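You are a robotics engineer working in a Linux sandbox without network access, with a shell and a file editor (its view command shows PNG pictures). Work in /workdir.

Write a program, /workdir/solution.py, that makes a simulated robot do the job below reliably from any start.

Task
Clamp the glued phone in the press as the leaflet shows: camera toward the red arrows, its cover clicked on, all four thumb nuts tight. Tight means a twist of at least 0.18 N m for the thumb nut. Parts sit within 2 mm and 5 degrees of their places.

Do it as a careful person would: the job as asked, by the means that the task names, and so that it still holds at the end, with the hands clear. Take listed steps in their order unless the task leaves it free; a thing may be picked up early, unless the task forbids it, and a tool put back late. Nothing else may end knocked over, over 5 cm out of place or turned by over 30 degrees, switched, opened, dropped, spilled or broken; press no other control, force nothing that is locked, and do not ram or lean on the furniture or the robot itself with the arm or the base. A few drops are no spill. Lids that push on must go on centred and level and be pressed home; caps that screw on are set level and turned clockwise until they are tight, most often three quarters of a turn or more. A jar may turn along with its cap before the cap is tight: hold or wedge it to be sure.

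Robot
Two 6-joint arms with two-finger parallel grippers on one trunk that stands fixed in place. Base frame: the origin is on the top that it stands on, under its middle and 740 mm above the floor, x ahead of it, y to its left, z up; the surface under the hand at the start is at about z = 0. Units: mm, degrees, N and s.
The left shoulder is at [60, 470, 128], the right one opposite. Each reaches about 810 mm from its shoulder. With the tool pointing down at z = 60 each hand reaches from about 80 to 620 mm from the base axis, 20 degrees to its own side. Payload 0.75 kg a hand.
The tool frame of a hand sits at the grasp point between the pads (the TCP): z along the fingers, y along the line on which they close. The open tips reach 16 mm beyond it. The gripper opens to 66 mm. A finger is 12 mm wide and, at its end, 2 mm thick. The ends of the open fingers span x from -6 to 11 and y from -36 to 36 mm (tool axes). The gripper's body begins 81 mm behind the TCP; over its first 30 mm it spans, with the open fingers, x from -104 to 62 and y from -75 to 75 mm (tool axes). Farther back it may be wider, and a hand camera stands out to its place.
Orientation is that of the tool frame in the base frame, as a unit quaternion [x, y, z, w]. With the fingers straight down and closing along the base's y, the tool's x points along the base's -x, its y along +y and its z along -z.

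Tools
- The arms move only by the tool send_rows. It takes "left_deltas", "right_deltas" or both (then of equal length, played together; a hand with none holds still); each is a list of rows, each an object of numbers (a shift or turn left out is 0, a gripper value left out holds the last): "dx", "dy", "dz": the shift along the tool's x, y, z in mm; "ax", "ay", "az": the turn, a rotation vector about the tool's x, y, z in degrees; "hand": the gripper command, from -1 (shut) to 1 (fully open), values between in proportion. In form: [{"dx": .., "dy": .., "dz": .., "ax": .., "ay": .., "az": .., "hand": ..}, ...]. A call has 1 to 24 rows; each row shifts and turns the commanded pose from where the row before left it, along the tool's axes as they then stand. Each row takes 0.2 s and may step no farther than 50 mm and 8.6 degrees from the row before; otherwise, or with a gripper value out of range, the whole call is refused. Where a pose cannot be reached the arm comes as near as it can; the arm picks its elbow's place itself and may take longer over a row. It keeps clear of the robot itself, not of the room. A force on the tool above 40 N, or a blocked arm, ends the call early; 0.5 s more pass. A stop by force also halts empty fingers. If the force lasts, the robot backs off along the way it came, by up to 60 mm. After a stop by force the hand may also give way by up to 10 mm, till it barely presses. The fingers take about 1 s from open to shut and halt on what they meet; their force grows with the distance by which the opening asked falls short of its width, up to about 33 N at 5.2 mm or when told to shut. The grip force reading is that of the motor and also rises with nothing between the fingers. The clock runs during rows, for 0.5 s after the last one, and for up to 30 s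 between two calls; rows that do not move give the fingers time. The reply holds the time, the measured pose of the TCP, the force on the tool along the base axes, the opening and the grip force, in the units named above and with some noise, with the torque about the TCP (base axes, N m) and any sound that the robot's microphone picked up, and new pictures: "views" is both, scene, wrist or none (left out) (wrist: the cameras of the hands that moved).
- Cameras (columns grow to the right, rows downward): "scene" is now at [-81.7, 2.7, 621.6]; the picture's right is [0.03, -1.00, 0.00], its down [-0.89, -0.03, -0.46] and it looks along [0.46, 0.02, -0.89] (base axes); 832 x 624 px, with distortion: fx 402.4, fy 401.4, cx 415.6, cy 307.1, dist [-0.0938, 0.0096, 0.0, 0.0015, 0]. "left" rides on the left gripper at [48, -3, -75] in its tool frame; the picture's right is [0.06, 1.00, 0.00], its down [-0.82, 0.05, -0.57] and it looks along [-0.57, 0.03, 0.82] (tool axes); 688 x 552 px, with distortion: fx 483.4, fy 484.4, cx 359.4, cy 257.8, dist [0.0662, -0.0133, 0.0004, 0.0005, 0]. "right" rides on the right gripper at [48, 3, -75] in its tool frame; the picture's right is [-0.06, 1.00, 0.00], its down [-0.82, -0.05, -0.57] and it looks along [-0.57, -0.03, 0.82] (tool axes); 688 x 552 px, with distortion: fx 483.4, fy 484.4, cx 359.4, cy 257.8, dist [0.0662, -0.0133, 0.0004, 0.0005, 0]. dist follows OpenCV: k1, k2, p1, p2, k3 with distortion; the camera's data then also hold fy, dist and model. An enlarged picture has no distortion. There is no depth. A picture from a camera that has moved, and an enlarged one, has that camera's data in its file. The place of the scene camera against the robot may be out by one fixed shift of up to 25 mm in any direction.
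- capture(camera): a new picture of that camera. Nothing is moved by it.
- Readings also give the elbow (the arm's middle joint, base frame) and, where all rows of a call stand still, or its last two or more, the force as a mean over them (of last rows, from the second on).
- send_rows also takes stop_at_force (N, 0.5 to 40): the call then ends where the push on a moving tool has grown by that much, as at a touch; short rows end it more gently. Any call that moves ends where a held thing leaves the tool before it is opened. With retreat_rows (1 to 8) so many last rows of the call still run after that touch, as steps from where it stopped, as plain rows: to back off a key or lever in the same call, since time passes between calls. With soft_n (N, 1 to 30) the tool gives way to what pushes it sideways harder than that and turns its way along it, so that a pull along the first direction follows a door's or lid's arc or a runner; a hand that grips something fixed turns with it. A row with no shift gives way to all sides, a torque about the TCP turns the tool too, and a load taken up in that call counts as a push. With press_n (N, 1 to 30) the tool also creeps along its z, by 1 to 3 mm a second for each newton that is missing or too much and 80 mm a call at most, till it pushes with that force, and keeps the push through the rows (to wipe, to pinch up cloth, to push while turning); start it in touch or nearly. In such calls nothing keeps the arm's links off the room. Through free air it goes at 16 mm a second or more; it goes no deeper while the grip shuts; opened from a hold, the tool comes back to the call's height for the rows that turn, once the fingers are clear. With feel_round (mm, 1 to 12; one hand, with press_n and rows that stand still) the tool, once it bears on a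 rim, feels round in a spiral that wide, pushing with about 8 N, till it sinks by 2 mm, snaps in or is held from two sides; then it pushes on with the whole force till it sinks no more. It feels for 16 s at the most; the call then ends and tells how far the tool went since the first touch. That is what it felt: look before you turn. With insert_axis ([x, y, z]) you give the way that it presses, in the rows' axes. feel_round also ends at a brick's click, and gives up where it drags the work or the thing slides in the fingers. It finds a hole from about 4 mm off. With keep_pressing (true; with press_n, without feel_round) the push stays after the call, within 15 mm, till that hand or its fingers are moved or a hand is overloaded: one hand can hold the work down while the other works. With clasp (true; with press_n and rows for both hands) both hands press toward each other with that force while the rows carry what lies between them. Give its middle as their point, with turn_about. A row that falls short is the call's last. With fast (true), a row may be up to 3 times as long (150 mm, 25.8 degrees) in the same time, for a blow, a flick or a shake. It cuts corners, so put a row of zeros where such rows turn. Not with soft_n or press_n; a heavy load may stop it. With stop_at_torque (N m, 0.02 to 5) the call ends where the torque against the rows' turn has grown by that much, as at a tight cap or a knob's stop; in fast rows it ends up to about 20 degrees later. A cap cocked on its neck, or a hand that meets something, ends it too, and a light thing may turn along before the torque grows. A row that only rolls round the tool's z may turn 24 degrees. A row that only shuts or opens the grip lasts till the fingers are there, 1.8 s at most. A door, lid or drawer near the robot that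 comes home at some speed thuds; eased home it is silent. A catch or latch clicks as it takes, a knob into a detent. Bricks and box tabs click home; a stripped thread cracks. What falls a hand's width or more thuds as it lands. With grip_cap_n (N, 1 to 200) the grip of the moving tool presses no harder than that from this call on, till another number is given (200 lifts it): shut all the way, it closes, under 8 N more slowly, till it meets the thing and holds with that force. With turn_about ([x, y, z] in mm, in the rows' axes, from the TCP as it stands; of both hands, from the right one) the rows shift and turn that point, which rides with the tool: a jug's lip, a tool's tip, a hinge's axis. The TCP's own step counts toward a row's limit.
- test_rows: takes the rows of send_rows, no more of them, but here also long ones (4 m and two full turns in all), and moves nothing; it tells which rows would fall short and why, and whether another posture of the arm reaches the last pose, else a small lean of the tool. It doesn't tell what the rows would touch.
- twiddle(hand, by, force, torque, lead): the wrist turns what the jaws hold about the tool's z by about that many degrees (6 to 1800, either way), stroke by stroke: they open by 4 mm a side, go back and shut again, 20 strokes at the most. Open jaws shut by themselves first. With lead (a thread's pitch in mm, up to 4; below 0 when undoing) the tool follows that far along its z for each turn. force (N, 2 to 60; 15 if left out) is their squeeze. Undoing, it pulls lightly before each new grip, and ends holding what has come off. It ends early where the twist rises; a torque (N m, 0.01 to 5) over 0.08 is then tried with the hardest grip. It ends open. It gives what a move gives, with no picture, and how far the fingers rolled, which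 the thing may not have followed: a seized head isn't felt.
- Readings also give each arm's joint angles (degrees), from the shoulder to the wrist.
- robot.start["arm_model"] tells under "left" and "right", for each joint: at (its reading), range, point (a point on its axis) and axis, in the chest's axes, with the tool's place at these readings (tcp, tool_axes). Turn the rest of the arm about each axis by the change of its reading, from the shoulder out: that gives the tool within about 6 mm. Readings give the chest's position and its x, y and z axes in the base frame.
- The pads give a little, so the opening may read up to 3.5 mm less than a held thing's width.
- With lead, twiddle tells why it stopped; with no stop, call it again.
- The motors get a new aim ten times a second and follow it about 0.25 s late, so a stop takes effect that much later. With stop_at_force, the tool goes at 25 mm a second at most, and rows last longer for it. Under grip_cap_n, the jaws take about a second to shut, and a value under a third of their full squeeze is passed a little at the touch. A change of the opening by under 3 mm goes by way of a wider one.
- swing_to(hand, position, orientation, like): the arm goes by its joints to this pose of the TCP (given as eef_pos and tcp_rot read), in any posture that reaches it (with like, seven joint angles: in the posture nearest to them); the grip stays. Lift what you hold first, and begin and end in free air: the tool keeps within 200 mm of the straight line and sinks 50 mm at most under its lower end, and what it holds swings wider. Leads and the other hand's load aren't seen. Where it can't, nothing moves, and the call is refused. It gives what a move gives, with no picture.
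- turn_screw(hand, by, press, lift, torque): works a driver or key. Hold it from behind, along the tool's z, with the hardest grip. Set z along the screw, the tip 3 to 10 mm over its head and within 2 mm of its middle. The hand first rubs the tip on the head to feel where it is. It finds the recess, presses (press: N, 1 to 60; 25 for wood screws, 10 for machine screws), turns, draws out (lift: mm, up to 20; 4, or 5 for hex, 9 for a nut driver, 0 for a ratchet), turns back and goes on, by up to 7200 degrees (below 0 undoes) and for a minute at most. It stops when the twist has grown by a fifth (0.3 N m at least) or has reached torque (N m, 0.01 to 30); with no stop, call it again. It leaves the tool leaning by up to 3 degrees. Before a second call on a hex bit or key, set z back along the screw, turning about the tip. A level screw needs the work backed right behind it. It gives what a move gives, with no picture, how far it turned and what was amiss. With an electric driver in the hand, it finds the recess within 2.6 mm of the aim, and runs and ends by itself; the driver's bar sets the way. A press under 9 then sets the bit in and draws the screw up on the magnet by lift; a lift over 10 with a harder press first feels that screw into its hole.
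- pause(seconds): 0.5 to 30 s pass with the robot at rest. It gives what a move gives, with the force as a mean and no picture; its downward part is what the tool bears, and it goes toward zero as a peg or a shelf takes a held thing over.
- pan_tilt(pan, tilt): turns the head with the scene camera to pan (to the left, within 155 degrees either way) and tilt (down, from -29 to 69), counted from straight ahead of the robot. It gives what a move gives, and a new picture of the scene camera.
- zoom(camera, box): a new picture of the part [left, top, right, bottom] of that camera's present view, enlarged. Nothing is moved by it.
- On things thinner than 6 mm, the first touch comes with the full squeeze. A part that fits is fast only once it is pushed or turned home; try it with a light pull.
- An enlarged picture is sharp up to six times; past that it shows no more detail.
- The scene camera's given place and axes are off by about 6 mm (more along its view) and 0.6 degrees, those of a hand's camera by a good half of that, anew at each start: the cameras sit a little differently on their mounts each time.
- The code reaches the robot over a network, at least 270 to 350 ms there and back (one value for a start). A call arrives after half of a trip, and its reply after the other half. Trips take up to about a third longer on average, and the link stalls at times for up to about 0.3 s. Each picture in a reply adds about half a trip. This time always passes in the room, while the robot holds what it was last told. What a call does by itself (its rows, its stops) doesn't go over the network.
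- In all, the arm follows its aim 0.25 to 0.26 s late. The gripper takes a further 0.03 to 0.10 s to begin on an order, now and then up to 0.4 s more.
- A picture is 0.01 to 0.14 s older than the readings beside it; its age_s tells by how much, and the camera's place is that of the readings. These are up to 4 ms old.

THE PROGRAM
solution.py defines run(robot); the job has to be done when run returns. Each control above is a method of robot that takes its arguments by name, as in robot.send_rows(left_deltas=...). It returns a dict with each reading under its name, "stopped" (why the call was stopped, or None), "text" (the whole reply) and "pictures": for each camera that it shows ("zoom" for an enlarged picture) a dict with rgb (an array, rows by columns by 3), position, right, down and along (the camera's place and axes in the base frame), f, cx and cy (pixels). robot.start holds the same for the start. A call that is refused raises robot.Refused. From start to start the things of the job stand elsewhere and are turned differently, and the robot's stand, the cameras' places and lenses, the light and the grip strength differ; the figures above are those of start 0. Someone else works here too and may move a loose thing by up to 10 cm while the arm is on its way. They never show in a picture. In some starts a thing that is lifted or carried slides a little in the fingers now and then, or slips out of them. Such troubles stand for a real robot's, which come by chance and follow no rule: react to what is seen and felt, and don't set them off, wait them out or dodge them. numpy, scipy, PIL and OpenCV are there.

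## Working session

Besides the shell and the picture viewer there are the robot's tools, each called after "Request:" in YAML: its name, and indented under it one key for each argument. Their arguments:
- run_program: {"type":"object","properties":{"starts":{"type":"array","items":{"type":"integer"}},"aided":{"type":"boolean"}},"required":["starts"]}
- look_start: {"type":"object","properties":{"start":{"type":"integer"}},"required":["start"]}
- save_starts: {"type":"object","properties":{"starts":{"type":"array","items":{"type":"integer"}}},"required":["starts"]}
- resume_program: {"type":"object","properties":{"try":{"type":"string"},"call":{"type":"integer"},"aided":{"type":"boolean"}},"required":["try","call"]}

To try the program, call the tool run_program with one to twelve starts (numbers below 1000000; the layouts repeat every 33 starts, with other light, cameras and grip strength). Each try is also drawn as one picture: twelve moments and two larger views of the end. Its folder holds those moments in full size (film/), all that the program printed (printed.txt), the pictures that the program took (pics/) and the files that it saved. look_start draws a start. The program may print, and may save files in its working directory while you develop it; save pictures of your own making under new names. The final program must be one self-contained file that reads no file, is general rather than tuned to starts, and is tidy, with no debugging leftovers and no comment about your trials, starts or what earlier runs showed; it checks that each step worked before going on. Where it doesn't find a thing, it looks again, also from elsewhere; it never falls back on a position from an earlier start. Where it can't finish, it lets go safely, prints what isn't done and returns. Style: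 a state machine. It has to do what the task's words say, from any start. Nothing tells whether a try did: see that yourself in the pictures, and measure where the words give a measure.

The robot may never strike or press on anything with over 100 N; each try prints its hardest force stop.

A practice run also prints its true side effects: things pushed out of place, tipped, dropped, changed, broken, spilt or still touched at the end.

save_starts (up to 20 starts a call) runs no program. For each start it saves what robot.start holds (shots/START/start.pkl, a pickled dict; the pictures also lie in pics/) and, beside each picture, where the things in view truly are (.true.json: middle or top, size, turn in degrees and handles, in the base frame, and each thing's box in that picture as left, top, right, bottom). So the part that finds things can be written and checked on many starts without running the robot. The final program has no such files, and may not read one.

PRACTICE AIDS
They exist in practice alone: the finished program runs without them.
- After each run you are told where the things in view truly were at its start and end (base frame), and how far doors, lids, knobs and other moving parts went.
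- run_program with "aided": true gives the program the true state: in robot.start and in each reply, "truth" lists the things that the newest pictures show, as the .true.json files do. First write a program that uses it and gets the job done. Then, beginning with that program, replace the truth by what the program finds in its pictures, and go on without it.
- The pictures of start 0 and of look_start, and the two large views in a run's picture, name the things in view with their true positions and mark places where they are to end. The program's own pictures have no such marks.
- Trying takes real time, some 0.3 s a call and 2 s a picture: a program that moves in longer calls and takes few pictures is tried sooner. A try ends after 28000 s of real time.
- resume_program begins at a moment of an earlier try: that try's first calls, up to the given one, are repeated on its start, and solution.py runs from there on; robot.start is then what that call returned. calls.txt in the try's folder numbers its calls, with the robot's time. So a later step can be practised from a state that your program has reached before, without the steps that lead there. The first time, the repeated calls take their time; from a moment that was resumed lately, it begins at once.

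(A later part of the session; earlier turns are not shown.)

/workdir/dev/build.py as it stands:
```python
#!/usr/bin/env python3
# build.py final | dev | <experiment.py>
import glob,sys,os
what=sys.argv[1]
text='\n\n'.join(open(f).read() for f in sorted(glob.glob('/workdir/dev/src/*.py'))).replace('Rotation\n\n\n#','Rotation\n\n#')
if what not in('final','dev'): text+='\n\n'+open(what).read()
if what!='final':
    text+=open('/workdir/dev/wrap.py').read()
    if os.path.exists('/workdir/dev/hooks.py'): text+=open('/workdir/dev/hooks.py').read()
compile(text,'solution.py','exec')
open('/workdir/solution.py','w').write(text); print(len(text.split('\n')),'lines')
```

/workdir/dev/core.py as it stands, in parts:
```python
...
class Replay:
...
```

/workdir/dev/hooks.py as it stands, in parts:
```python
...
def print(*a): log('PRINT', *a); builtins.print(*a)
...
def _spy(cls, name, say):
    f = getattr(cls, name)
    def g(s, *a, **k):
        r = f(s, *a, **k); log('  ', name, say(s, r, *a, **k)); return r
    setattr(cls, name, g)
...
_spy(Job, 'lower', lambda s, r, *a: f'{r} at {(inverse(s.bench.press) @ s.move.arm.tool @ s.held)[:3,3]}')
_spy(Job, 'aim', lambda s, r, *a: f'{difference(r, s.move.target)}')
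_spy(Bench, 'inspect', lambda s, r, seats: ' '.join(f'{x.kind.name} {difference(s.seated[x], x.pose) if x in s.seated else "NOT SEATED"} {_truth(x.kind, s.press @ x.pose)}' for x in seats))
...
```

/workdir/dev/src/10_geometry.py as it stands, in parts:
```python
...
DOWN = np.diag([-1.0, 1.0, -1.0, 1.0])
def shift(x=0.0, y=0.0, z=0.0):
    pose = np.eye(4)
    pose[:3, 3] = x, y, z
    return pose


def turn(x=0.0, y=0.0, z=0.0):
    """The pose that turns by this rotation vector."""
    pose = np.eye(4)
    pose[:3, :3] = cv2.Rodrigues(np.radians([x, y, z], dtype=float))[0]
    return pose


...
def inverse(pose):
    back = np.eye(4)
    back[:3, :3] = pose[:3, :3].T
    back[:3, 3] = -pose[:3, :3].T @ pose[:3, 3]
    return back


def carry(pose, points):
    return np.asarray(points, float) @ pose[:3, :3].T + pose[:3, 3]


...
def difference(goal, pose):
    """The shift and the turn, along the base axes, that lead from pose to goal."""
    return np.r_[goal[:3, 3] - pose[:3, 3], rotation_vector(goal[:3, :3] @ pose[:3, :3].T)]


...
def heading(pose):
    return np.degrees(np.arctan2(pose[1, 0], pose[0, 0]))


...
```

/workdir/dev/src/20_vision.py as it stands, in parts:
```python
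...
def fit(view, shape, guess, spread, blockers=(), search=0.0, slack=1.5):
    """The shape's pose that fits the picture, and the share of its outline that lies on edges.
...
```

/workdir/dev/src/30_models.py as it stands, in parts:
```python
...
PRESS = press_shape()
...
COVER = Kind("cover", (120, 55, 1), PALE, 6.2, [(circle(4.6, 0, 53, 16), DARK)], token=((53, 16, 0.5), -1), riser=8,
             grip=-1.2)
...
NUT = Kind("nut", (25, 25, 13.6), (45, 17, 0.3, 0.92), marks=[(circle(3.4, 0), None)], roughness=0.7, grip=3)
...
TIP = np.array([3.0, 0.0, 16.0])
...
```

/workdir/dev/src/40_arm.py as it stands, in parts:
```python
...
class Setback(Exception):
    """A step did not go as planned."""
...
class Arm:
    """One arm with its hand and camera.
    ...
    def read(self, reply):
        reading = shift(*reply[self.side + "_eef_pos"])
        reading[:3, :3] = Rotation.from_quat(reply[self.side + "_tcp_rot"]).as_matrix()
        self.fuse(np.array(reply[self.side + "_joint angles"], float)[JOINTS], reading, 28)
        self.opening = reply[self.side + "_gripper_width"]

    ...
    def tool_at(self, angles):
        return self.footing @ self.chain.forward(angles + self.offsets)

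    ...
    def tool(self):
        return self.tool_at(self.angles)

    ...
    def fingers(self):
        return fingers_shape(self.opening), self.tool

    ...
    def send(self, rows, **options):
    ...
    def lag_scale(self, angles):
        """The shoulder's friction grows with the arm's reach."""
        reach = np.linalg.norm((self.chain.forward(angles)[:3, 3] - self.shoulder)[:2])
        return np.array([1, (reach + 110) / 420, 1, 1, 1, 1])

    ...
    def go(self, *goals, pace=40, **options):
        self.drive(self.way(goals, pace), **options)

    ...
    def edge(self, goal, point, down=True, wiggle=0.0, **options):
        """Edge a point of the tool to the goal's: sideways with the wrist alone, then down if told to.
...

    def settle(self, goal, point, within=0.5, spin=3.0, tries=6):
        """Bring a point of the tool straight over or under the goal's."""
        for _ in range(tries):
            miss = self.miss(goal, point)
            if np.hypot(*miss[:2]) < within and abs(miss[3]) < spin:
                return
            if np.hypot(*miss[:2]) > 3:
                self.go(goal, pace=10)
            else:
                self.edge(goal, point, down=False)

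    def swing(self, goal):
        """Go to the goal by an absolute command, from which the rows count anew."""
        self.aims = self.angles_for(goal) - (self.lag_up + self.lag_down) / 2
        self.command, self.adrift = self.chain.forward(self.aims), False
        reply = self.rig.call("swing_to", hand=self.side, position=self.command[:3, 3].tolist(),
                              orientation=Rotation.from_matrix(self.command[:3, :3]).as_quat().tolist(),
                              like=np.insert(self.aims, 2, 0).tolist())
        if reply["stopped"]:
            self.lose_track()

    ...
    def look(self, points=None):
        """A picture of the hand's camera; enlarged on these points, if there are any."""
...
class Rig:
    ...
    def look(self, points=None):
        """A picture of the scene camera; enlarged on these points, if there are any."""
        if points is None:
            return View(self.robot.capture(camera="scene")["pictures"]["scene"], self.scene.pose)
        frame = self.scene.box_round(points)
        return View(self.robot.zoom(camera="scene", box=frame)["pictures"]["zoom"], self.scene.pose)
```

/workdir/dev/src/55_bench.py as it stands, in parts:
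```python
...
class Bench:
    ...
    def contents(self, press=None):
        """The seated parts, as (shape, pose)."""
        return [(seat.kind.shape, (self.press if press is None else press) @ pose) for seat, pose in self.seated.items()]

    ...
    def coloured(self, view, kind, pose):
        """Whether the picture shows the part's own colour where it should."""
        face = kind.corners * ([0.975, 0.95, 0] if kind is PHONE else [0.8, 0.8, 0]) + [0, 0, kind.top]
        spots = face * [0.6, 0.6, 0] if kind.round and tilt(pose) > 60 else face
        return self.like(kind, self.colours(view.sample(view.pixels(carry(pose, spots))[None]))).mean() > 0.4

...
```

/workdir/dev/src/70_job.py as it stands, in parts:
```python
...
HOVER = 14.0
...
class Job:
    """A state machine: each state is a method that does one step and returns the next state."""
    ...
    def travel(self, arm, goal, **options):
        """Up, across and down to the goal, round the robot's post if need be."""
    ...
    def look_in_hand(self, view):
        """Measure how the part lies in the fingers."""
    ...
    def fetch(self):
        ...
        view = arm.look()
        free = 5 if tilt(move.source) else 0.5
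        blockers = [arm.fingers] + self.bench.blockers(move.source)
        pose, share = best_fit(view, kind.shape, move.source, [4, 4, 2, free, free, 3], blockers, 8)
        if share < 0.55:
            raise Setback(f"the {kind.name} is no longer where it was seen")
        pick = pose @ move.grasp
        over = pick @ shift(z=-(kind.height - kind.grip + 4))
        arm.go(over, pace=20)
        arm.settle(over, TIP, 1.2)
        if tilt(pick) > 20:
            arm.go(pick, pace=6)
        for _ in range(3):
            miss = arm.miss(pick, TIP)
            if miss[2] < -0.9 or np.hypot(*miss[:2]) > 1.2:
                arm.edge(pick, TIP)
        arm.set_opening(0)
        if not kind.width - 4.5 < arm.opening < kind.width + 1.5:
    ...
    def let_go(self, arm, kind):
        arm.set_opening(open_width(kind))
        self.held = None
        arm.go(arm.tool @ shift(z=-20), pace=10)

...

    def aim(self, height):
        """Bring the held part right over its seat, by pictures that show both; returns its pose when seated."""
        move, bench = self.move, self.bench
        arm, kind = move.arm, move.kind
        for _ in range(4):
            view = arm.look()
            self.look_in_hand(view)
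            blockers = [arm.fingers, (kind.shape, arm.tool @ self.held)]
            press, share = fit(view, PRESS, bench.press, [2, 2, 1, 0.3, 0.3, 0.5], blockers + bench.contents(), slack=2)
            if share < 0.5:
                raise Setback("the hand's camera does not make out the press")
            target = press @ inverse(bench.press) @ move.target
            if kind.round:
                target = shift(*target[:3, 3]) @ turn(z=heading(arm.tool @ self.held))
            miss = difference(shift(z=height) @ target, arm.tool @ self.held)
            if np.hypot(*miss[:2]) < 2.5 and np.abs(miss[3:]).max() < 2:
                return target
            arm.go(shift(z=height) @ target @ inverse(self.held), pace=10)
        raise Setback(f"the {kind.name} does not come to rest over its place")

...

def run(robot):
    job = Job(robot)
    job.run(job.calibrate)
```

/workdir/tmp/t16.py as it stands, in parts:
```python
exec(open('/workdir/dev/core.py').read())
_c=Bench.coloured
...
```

View /workdir/tmp/a.jpg

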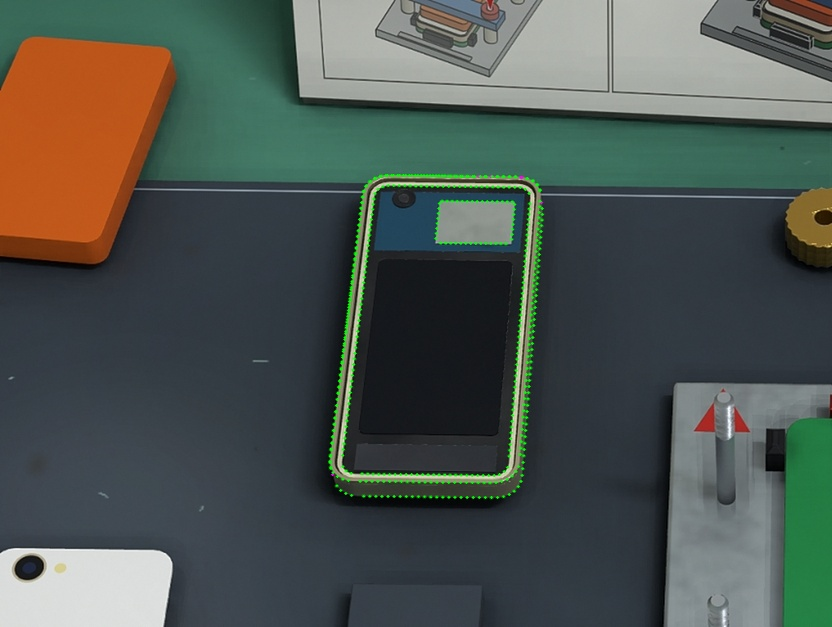

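```bash
cd /workdir; sed -i 's/\[0.975, 0.95, 0\] if kind is PHONE/[0.987, 0.973, 0] if kind is PHONE/' dev/src/55_bench.py
git -C /workdir status 2>/dev/null | head -3
cat > tmp/t17.py <<'E'
exec(open('/workdir/dev/core.py').read())
import subprocess
src=open('/workdir/dev/src/55_bench.py').read().replace('[0.987, 0.973, 0] if','[0.975, 0.95, 0] if'); exec(src)
_d=Arm.drive
def d(self,steps,*a,**k):
    a0=self.angles.copy(); t0=self.tool
    r=_d(self,steps,*a,**k)
    if R.n>44:
        who=sys._getframe(1).f_code.co_name
        last=steps[-1]-(steps[-2] if len(steps)>1 else a0)
        print(R.n,who,self.side[0],len(steps),'tot',(steps[-1]-a0)[1:3],'last',last[1:3],'q-aim',(self.angles-self.aims)[1:3],'miss',(self.angles-steps[-1])[1:3],'dz %.1f'%(self.tool[2,3]-self.tool_at(steps[-1])[2,3]),'sc %.2f'%self.lag_scale(self.angles)[1],'lag',self.lag_up[1:3],self.lag_down[1:3])
    return r
Arm.drive=d
for run in sys.argv[1:]:
    R=Replay('runs/'+run,1000); print(run)
    try:
        job=Job(R); job.run(job.calibrate)
    except End: pass
E
python3 tmp/t17.py 016_start0 016_start10 | sed -E 's/ +/ /g; s/\[ /[/g'
```

```text
016_start0
48 go l 11 tot [24.27 12.52] last [0.84 1.07] q-aim [-0.27 -0.01] miss [-0.10 0.08] dz 0.3 sc 1.22 lag [-0.21 -0.07] [1.72 0.92]
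50 go l 3 tot [2.99 2.97] last [0.72 0.60] q-aim [-0.03 -0.06] miss [0.18 0.02] dz -1.4 sc 1.22 lag [-0.14 -0.07] [1.72 0.92]
51 edge l 1 tot [0.00 0.00] last [0.00 0.00] q-aim [0.13 -0.02] miss [0.16 0.04] dz -1.3 sc 1.22 lag [-0.14 -0.07] [1.72 0.92]
52 edge l 1 tot [0.00 0.00] last [0.00 0.00] q-aim [0.17 -0.02] miss [0.03 -0.00] dz -0.2 sc 1.22 lag [-0.14 -0.07] [1.72 0.92]
53 edge l 3 tot [0.54 0.37] last [0.10 0.07] q-aim [-0.05 -0.05] miss [0.09 0.02] dz -0.7 sc 1.23 lag [-0.10 -0.07] [1.72 0.92]
55 go l 3 tot [-1.44 -1.02] last [-0.31 -0.24] q-aim [2.34 0.67] miss [0.23 -0.24] dz -0.5 sc 1.23 lag [-0.10 -0.07] [1.79 0.88]
56 go l 16 tot [28.82 -52.96] last [0.36 2.23] q-aim [-0.13 0.68] miss [-0.03 0.75] dz -3.6 sc 1.57 lag [-0.11 0.04] [1.79 0.88]
58 edge l 3 tot [0.23 0.79] last [0.04 0.15] q-aim [0.12 0.55] miss [0.23 0.51] dz -4.9 sc 1.57 lag [-0.02 0.12] [1.79 0.88]
59 edge l 1 tot [0.00 0.00] last [0.00 0.00] q-aim [0.15 0.62] miss [0.03 0.07] dz -0.7 sc 1.57 lag [-0.02 0.12] [1.79 0.88]
60 edge l 1 tot [0.00 0.00] last [0.00 0.00] q-aim [0.18 0.71] miss [0.03 0.09] dz -0.7 sc 1.57 lag [-0.02 0.12] [1.79 0.88]
61 edge l 3 tot [0.21 0.51] last [0.04 0.10] q-aim [0.11 0.22] miss [0.12 0.10] dz -1.7 sc 1.57 lag [-0.02 0.12] [1.79 0.88]
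62 edge l 2 tot [0.16 0.34] last [0.06 0.12] q-aim [-0.18 0.31] miss [-0.16 0.19] dz 0.6 sc 1.57 lag [-0.02 0.12] [1.79 0.88]
64 go l 4 tot [-0.84 -2.28] last [-0.09 -0.30] q-aim [3.14 0.49] miss [0.31 -0.40] dz -1.0 sc 1.57 lag [-0.02 0.12] [1.87 0.82]
65 go l 14 tot [-55.51 38.02] last [-1.12 -0.19] q-aim [1.91 0.46] miss [0.05 -0.36] dz 1.6 sc 0.99 lag [-0.02 0.12] [1.90 0.77]
69 go l 11 tot [41.79 -16.66] last [0.60 1.34] q-aim [0.05 0.07] miss [0.07 -0.05] dz -0.4 sc 1.45 lag [0.01 0.11] [1.90 0.77]
71 go l 3 tot [1.12 4.64] last [0.31 0.95] q-aim [0.16 -0.12] miss [0.15 -0.24] dz -0.2 sc 1.44 lag [0.07 0.08] [1.90 0.77]
72 edge l 4 tot [0.76 0.74] last [0.09 0.09] q-aim [0.29 -0.28] miss [0.22 -0.35] dz -0.2 sc 1.44 lag [0.16 0.02] [1.90 0.77]
74 go l 3 tot [-1.09 -1.10] last [-0.23 -0.26] q-aim [2.90 0.76] miss [0.17 -0.01] dz -1.4 sc 1.44 lag [0.16 0.02] [1.94 0.77]
75 go l 13 tot [12.22 -26.05] last [0.35 2.24] q-aim [0.40 -0.24] miss [0.24 -0.26] dz -1.0 sc 1.58 lag [0.26 -0.02] [1.94 0.77]
77 go l 2 tot [1.63 -3.47] last [0.72 -1.52] q-aim [0.60 0.38] miss [0.35 -0.39] dz -1.4 sc 1.57 lag [0.39 -0.02] [1.94 0.71]
79 edge l 4 tot [0.22 1.17] last [0.03 0.15] q-aim [0.38 0.14] miss [-0.02 0.16] dz -0.6 sc 1.57 lag [0.39 0.01] [1.94 0.71]
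80 edge l 4 tot [0.33 1.18] last [0.04 0.15] q-aim [0.31 0.15] miss [-0.08 0.15] dz 0.0 sc 1.57 lag [0.39 0.01] [1.94 0.71]
82 go l 3 tot [-0.35 -3.17] last [-0.04 -0.77] q-aim [2.83 1.10] miss [-0.23 0.40] dz 0.2 sc 1.58 lag [0.39 0.01] [1.88 0.77]
83 go l 15 tot [-57.43 43.00] last [-1.17 -0.14] q-aim [1.48 0.99] miss [-0.38 0.22] dz 0.9 sc 0.99 lag [0.39 0.01] [1.73 0.80]
Setback in survey: no phone that can be taken is to be seen.
016_start10
48 go l 10 tot [16.10 24.29] last [0.97 1.09] q-aim [0.12 0.01] miss [-0.16 0.10] dz 0.5 sc 1.14 lag [0.22 -0.08] [1.51 0.77]
50 go l 3 tot [3.50 2.99] last [0.84 0.60] q-aim [0.38 -0.42] miss [0.16 -0.35] dz 0.5 sc 1.14 lag [0.28 -0.13] [1.51 0.77]
51 edge l 1 tot [0.00 0.00] last [0.00 0.00] q-aim [0.39 -0.02] miss [0.01 0.40] dz -1.8 sc 1.13 lag [0.28 -0.13] [1.51 0.77]
52 edge l 1 tot [0.00 0.00] last [0.00 0.00] q-aim [0.40 0.03] miss [0.01 0.05] dz -0.3 sc 1.13 lag [0.28 -0.13] [1.51 0.77]
53 edge l 3 tot [0.77 0.48] last [0.15 0.09] q-aim [0.20 -0.05] miss [-0.08 0.09] dz 0.2 sc 1.13 lag [0.25 -0.12] [1.51 0.77]
55 go l 3 tot [-1.64 -1.07] last [-0.36 -0.25] q-aim [2.00 0.66] miss [0.28 -0.12] dz -1.3 sc 1.14 lag [0.25 -0.12] [1.61 0.76]
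56 go l 14 tot [24.24 -42.28] last [0.81 1.51] q-aim [0.82 -0.80] miss [0.57 -0.68] dz -1.6 sc 1.49 lag [0.48 -0.22] [1.61 0.76]
58 edge l 3 tot [0.47 0.71] last [0.09 0.14] q-aim [0.56 -0.57] miss [0.09 -0.35] dz 1.0 sc 1.48 lag [0.51 -0.27] [1.61 0.76]
59 edge l 5 tot [0.77 1.01] last [0.07 0.09] q-aim [0.23 -0.19] miss [-0.28 0.08] dz 2.1 sc 1.48 lag [0.51 -0.27] [1.61 0.76]
60 edge l 2 tot [0.14 0.17] last [0.05 0.06] q-aim [0.38 -0.21] miss [-0.13 0.06] dz 0.9 sc 1.48 lag [0.51 -0.27] [1.61 0.76]
61 edge l 3 tot [0.40 0.46] last [0.08 0.09] q-aim [0.56 -0.51] miss [0.05 -0.24] dz 0.7 sc 1.48 lag [0.51 -0.27] [1.61 0.76]
63 go l 3 tot [-1.25 -1.77] last [-0.26 -0.43] q-aim [2.41 1.04] miss [0.02 0.29] dz -1.6 sc 1.48 lag [0.51 -0.27] [1.62 0.80]
64 go l 13 tot [-43.22 15.92] last [-0.93 -0.54] q-aim [1.92 -0.02] miss [0.28 -0.81] dz 2.7 sc 1.02 lag [0.51 -0.27] [1.72 0.68]
68 go l 10 tot [33.27 -2.34] last [0.75 1.19] q-aim [0.20 0.01] miss [-0.31 0.28] dz 1.1 sc 1.37 lag [0.39 -0.23] [1.72 0.68]
70 go l 3 tot [1.69 4.29] last [0.43 0.89] q-aim [0.57 -0.84] miss [0.18 -0.61] dz 1.4 sc 1.37 lag [0.46 -0.32] [1.72 0.68]
71 edge l 1 tot [0.00 0.00] last [0.00 0.00] q-aim [0.59 -0.04] miss [0.02 0.80] dz -3.9 sc 1.36 lag [0.46 -0.32] [1.72 0.68]
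72 go l 2 tot [-0.20 -0.19] last [-0.09 -0.08] q-aim [2.53 0.35] miss [0.18 -0.33] dz 0.1 sc 1.37 lag [0.46 -0.32] [1.78 0.63]
73 edge l 1 tot [0.00 0.00] last [0.00 0.00] q-aim [2.45 0.26] miss [-0.09 -0.09] dz 1.1 sc 1.37 lag [0.46 -0.32] [1.78 0.63]
74 edge l 4 tot [0.99 0.80] last [0.12 0.10] q-aim [0.39 -0.11] miss [-0.07 0.21] dz -0.5 sc 1.37 lag [0.43 -0.29] [1.78 0.63]
76 go l 3 tot [-1.26 -1.03] last [-0.27 -0.24] q-aim [2.69 0.77] miss [0.26 0.14] dz -2.7 sc 1.37 lag [0.43 -0.29] [1.85 0.65]
77 go l 13 tot [7.68 -17.25] last [0.82 1.53] q-aim [0.38 0.37] miss [-0.05 0.66] dz -2.9 sc 1.48 lag [0.41 -0.19] [1.85 0.65]
79 go l 2 tot [0.68 -1.66] last [0.29 -0.71] q-aim [0.42 0.91] miss [0.01 0.26] dz -1.4 sc 1.48 lag [0.42 -0.19] [1.85 0.69]
81 edge l 4 tot [0.53 0.79] last [0.07 0.10] q-aim [0.48 -0.19] miss [0.07 0.01] dz -0.6 sc 1.48 lag [0.44 -0.19] [1.85 0.69]
82 edge l 1 tot [0.00 0.00] last [0.00 0.00] q-aim [0.50 -0.00] miss [0.02 0.18] dz -1.0 sc 1.48 lag [0.44 -0.19] [1.85 0.69]
83 edge l 1 tot [0.00 0.00] last [0.00 0.00] q-aim [0.57 0.09] miss [0.07 0.09] dz -1.1 sc 1.48 lag [0.44 -0.19] [1.85 0.69]
84 edge l 1 tot [0.00 0.00] last [0.00 0.00] q-aim [0.58 0.17] miss [0.02 0.08] dz -0.6 sc 1.48 lag [0.44 -0.19] [1.85 0.69]
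85 edge l 1 tot [0.00 0.00] last [0.00 0.00] q-aim [0.63 0.13] miss [0.04 -0.04] dz -0.1 sc 1.48 lag [0.44 -0.19] [1.85 0.69]
86 edge l 1 tot [0.00 0.00] last [0.00 0.00] q-aim [0.61 0.20] miss [-0.02 0.06] dz -0.1 sc 1.48 lag [0.44 -0.19] [1.85 0.69]
87 edge l 1 tot [0.00 0.00] last [0.00 0.00] q-aim [0.65 0.19] miss [0.04 -0.00] dz -0.4 sc 1.48 lag [0.44 -0.19] [1.85 0.69]
88 edge l 3 tot [0.39 0.48] last [0.08 0.09] q-aim [0.11 0.36] miss [-0.34 0.55] dz 0.2 sc 1.48 lag [0.44 -0.19] [1.85 0.69]
90 go l 3 tot [-1.21 -1.83] last [-0.25 -0.44] q-aim [2.86 0.41] miss [0.11 -0.28] dz 0.4 sc 1.49 lag [0.44 -0.19] [1.88 0.65]
91 go l 13 tot [-43.03 16.74] last [-0.94 -0.53] q-aim [1.45 0.61] miss [-0.47 -0.04] dz 2.8 sc 1.01 lag [0.44 -0.19] [1.70 0.64]
95 go l 9 tot [2.14 41.06] last [1.19 1.20] q-aim [-0.50 0.41] miss [-0.95 0.60] dz 2.0 sc 0.94 lag [0.12 -0.10] [1.70 0.64]
97 go l 4 tot [5.54 2.99] last [0.72 0.30] q-aim [-0.46 0.06] miss [-0.58 0.16] dz 2.2 sc 0.94 lag [-0.11 -0.08] [1.70 0.64]
98 edge l 4 tot [1.18 0.65] last [0.15 0.08] q-aim [0.09 -0.01] miss [0.20 0.06] dz -1.2 sc 0.94 lag [-0.03 -0.07] [1.70 0.64]
100 go l 3 tot [-2.09 -1.18] last [-0.45 -0.28] q-aim [1.79 0.50] miss [0.19 -0.14] dz -0.4 sc 0.94 lag [-0.03 -0.07] [1.78 0.62]
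101 go l 16 tot [37.11 -59.60] last [0.84 1.52] q-aim [0.15 0.14] miss [0.18 0.20] dz -2.7 sc 1.48 lag [0.04 -0.04] [1.78 0.62]
103 edge l 3 tot [0.43 0.62] last [0.08 0.12] q-aim [0.16 -0.40] miss [0.12 -0.36] dz 0.8 sc 1.48 lag [0.09 -0.09] [1.78 0.62]
```

```bash
cd /workdir; python3 - <<'E'
import re
p='dev/src/40_arm.py'; s=open(p).read()
a=s.index('    def settle('); b=s.index('    def swing(')
s=s[:a]+'''    def settle(self, goal, point, within=0.5, spin=3.0, band=2.5, tries=8):
        """Bring a point of the tool straight over or under the goal's, within a band of heights."""
        for _ in range(tries):
            miss = self.miss(goal, point)
            aside = np.hypot(*miss[:2])
            if aside < within and abs(miss[3]) < spin and abs(miss[2]) < band:
                return True
            if aside > 3 or miss[2] > band:
                self.go(shift(z=band / 2) @ goal, pace=10)
            else:
                self.edge(shift(z=band / 2) @ goal, point, down=miss[2] < -band)
        return False

'''+s[b:]
open(p,'w').write(s)

p='dev/src/70_job.py'; s=open(p).read()
a=s.index('    def aim('); b=s.index('def run(robot)')
s=s[:a]+'''    def sight_seat(self):
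        """The held part's pose when seated, from a picture that shows both it and the press."""
        move, bench = self.move, self.bench
        arm, kind = move.arm, move.kind
        view = arm.look()
        self.look_in_hand(view)
        blockers = [arm.fingers, (kind.shape, arm.tool @ self.held)]
        press, share = fit(view, PRESS, bench.press, [2, 2, 1, 0.3, 0.3, 0.5], blockers + bench.contents(), slack=2)
        if share < 0.5:
            raise Setback("the hand's camera does not make out the press")
        target = press @ inverse(bench.press) @ move.target
        return shift(*target[:3, 3]) @ turn(z=heading(arm.tool @ self.held)) if kind.round else target

    def aim(self, height):
        """Bring the held part to this height over its seat; returns its pose when seated."""
        arm = self.move.arm
        for _ in range(4):
            target = self.sight_seat()
            miss = difference(shift(z=height) @ target, arm.tool @ self.held)
            if np.hypot(*miss[:2]) < 2.5 and np.abs(miss[3:]).max() < 2:
                return target
            arm.go(shift(z=height) @ target @ inverse(self.held), pace=10)
        raise Setback(f"the {self.move.kind.name} does not come to rest over its place")

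    def holding_at(self, target, height):
        """The tool's pose that holds the part so high over the target, and the part's underside in the tool's frame."""
        return shift(z=height) @ target @ inverse(self.held), carry(self.held, [0, 0, -self.move.kind.top])

    def lower(self, arm, target, height):
        """Lower the held part to this height over its seat, with a wiggle where it catches; tells if it got there."""
        goal, bottom = self.holding_at(target, height - 1)
        for wiggle in (0, 0, 1.2, 2.2):
            arm.edge(goal, bottom, wiggle=wiggle, learn=False)
            if arm.miss(goal, bottom)[2] > -2:
                return True
        return False

    def insert(self):
        """Lower the part into its seat."""
        move = self.move
        arm, kind, seat = move.arm, move.kind, move.seat
        self.travel(arm, shift(z=seat.entry + HOVER) @ move.target @ inverse(self.held))
        for _ in range(3):
            target = self.aim(seat.entry + HOVER)
            arm.settle(*self.holding_at(target, seat.entry + 4), 0.5, 5 if kind.round else 0.3)
            if kind is NUT:
                return self.screw_on
            if kind is COVER:
                return self.lay_cover
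            if all(self.lower(arm, target, height) for height in sorted({max(seat.entry - 6, 0), 0}, reverse=True)):
                self.sight_seat()
                self.let_go(arm, kind)
                return self.survey
            arm.go(shift(z=seat.entry + HOVER) @ target @ inverse(self.held), pace=10)
        raise Setback(f"the {kind.name} does not go into its place")

    def lay_cover(self):
        """Bring the fingertips just over the phone's rim, and let the cover down into it."""
        arm = self.move.arm
        for _ in range(3):
            goal, bottom = self.holding_at(self.sight_seat(), 3.8)
            miss = arm.miss(goal, bottom)
            if np.hypot(*miss[:2]) < 0.35 and abs(miss[3]) < 0.25 and abs(miss[2]) < 1.8:
                break
            arm.settle(goal, bottom, 0.25, 0.2, 1.5, 14)
        self.let_go(arm, COVER)
        return self.survey

    def click(self):
        """Press the cover home with shut fingers."""
        arm = min(self.rig.arms, key=lambda arm: np.linalg.norm(arm.shoulder - self.bench.press[:3, 3]))
        touch = self.bench.press @ shift(z=14) @ DOWN @ shift(*-TIP)
        self.travel(arm, shift(z=8) @ touch, opening=2)
        arm.edge(shift(z=-2) @ touch, TIP, learn=False)
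        for depth in (6, 12, 18, 24):
            arm.edge(shift(z=-6) @ arm.tool, TIP, learn=False) if 0 else arm.send([{"dz": 3.0}, {"dz": 3.0}, {"dz": 0.0}, {"dz": 0.0}])
            arm.command = arm.command @ shift(z=6)
        arm.go(shift(z=30) @ touch, pace=10, learn=False)
        self.clicked = True
        return self.survey

    def screw_on(self):
        return None

    def recover(self):
        return None

    def finish(self):
        return None


'''+s[b:]
s=s.replace('''        arm.go(over, pace=20)
        arm.settle(over, TIP, 1.2)''','''        arm.go(over, pace=20)
        arm.settle(over, TIP, 1.2, band=4)''')
open(p,'w').write(s)

p='dev/hooks.py'; s=open(p).read()
s=s.replace("_spy(Job, 'aim',","_spy(Job, 'sight_seat', lambda s, r: f'off {difference(r, s.move.target)} part in seat {difference(s.move.arm.tool @ s.held, r)}')\n_spy(Arm, 'settle', lambda s, r, *a, **k: f'{r} {s.miss(*a[:2])}')\n_spy(Job, 'aim',")
open(p,'w').write(s)
E
python3 dev/build.py dev
```

```text
1615 lines
```

Request:
run_program:
  starts: [0,12,2]
  aided: true

```text
start 0: the program ran to its end; ended at 498 s after 272 calls; force stops 0; side effects: none; picture: runs/017_start0/film.png
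truly, at the start (base frame, mm): green press pad middle [263.0, 117.0, 17.0], turned -90.0 degrees; glued phone middle [407.0, 117.0, 18.0], turned -90.0 degrees; orange press pad middle [490.0, 254.0, 10.0], turned 84.0 degrees; press bar middle [389.0, -211.0, 11.0], turned -90.0 degrees; press bar middle [445.0, -211.0, 11.0], turned -90.0 degrees; stop sleeve middle [183.0, -212.0, 12.0], turned 98.0 degrees; buffer ring middle [478.0, -296.0, 10.0], turned -71.0 degrees; stop sleeve middle [430.0, -58.0, 18.0], turned 70.0 degrees; buffer ring middle [450.0, -113.0, 10.0], turned -58.0 degrees; stop sleeve middle [61.0, -196.0, 12.0], turned -11.0 degrees; buffer ring middle [335.0, -284.0, 10.0], turned -169.0 degrees; stop sleeve middle [182.0, -137.0, 12.0], turned -5.0 degrees; buffer ring middle [125.0, -138.0, 4.0], turned 147.0 degrees; white phone cover middle [263.0, 220.0, 15.0], turned -90.0 degrees; thumb nut middle [107.0, 5.0, 7.0], turned -178.0 degrees; thumb nut middle [172.0, -7.0, 7.0], turned 22.0 degrees
truly, at the end (base frame, mm): green press pad middle [311.0, -25.0, 19.0], turned -90.0 degrees; glued phone middle [311.0, -25.0, 26.0], turned -90.0 degrees; orange press pad middle [310.0, -24.0, 35.0], turned 90.0 degrees; press bar middle [329.0, -192.0, 11.0], turned -81.0 degrees; press bar middle [445.0, -211.0, 11.0], turned -90.0 degrees; stop sleeve middle [275.0, -73.0, 28.0], turned 105.0 degrees; buffer ring middle [478.0, -296.0, 10.0], turned -71.0 degrees; stop sleeve middle [275.0, 23.0, 28.0], turned -35.0 degrees; buffer ring middle [450.0, -113.0, 10.0], turned -58.0 degrees; stop sleeve middle [345.0, -73.0, 28.0], turned -25.0 degrees; buffer ring middle [335.0, -284.0, 10.0], turned -169.0 degrees; stop sleeve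 middle [345.0, 23.0, 28.0], turned -149.0 degrees; buffer ring middle [125.0, -138.0, 4.0], turned 147.0 degrees; white phone cover middle [311.0, -25.0, 30.0], turned -90.0 degrees; thumb nut middle [107.0, 5.0, 7.0], turned -178.0 degrees; thumb nut middle [172.0, -7.0, 7.0], turned 22.0 degrees
Setback in fetch: the bar is no longer where it was seen.

start 12: the program ran to its end; ended at 267 s after 139 calls; force stops 0; side effects: none; picture: runs/017_start12/film.png
truly, at the start (base frame, mm): green press pad middle [263.0, 217.0, 17.0], turned -90.0 degrees; glued phone middle [407.0, 217.0, 18.0], turned -90.0 degrees; orange press pad middle [425.0, 378.0, 11.0], turned -107.0 degrees; press bar middle [389.0, -111.0, 11.0], turned -90.0 degrees; press bar middle [449.0, -157.0, 11.0], turned -106.0 degrees; stop sleeve middle [451.0, -16.0, 18.0], turned -97.0 degrees; buffer ring middle [445.0, 135.0, 10.0], turned 34.0 degrees; stop sleeve middle [260.0, -63.0, 18.0], turned 115.0 degrees; buffer ring middle [83.0, -112.0, 4.0], turned 139.0 degrees; stop sleeve middle [279.0, -148.0, 18.0], turned 169.0 degrees; buffer ring middle [430.0, -61.0, 10.0], turned -78.0 degrees; stop sleeve middle [125.0, 161.0, 12.0], turned 31.0 degrees; buffer ring middle [184.0, -91.0, 8.0], turned -11.0 degrees; white phone cover middle [263.0, 320.0, 15.0], turned -90.0 degrees; thumb nut middle [283.0, -205.0, 13.0], turned 58.0 degrees; thumb nut middle [431.0, 45.0, 13.0], turned 68.0 degrees
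truly, at the end (base frame, mm): green press pad middle [310.0, 74.0, 19.0], turned -90.0 degrees; glued phone middle [311.0, 75.0, 26.0], turned -90.0 degrees; orange press pad middle [310.0, 76.0, 35.0], turned -90.0 degrees; press bar middle [389.0, -111.0, 11.0], turned -90.0 degrees; press bar middle [449.0, -157.0, 11.0], turned -106.0 degrees; stop sleeve middle [451.0, -16.0, 18.0], turned -97.0 degrees; buffer ring middle [445.0, 135.0, 10.0], turned 34.0 degrees; stop sleeve middle [260.0, -63.0, 18.0], turned 115.0 degrees; buffer ring middle [83.0, -112.0, 4.0], turned 139.0 degrees; stop sleeve middle [279.0, -148.0, 18.0], turned 169.0 degrees; buffer ring middle [430.0, -61.0, 10.0], turned -78.0 degrees; stop sleeve middle [132.0, 84.0, 12.0], turned 51.0 degrees; buffer ring middle [184.0, -91.0, 8.0], turned -12.0 degrees; white phone cover middle [311.0, 75.0, 30.0], turned -90.0 degrees; thumb nut middle [283.0, -205.0, 13.0], turned 58.0 degrees; thumb nut middle [431.0, 45.0, 13.0], turned 68.0 degrees
Setback in fetch: the sleeve is no longer where it was seen.

start 2: the program ran to its end; ended at 758 s after 406 calls; force stops 0; side effects: pr ring1 is still touched; picture: runs/017_start2/film.png
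truly, at the start (base frame, mm): green press pad middle [263.0, 167.0, 17.0], turned -90.0 degrees; glued phone middle [407.0, 167.0, 18.0], turned -90.0 degrees; orange press pad middle [422.0, 264.0, 11.0], turned -54.0 degrees; press bar middle [389.0, -161.0, 11.0], turned -90.0 degrees; press bar middle [445.0, -161.0, 11.0], turned -90.0 degrees; stop sleeve middle [419.0, -45.0, 18.0], turned 0.0 degrees; buffer ring middle [213.0, -264.0, 10.0], turned -73.0 degrees; stop sleeve middle [412.0, -16.0, 18.0], turned -93.0 degrees; buffer ring middle [127.0, -258.0, 4.0], turned 76.0 degrees; stop sleeve middle [267.0, -174.0, 18.0], turned -136.0 degrees; buffer ring middle [109.0, -111.0, 4.0], turned 112.0 degrees; stop sleeve middle [194.0, -21.0, 18.0], turned -123.0 degrees; buffer ring middle [137.0, -207.0, 4.0], turned -80.0 degrees; white phone cover middle [263.0, 270.0, 15.0], turned -90.0 degrees; thumb nut middle [139.0, 175.0, 7.0], turned 87.0 degrees; thumb nut middle [351.0, -71.0, 13.0], turned -174.0 degrees
truly, at the end (base frame, mm): green press pad middle [310.0, 25.0, 19.0], turned -90.0 degrees; glued phone middle [311.0, 25.0, 26.0], turned -90.0 degrees; orange press pad middle [314.0, 26.0, 35.0], turned -90.0 degrees; press bar middle [276.0, 26.0, 46.0], turned -90.0 degrees; press bar middle [345.0, 25.0, 46.0], turned -90.0 degrees; buffer ring middle [213.0, -264.0, 10.0], turned -73.0 degrees; stop sleeve middle [276.0, 73.0, 28.0], turned -108.0 degrees; buffer ring middle [342.0, -23.0, 84.0], turned -175.0 degrees; stop sleeve middle [275.0, -23.0, 28.0], turned -140.0 degrees; buffer ring middle [276.0, 73.0, 55.0], turned 140.0 degrees; stop sleeve middle [345.0, 73.0, 28.0], turned -127.0 degrees; buffer ring middle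 [346.0, 72.0, 55.0], turned -72.0 degrees; white phone cover middle [311.0, 25.0, 30.0], turned -90.0 degrees; thumb nut middle [139.0, 175.0, 7.0], turned 87.0 degrees; thumb nut middle [351.0, -71.0, 13.0], turned -174.0 degrees; thumb nut middle [195.0, -99.0, 13.0], turned -27.0 degrees
Setback in insert: the ring does not come to rest over its place.
```

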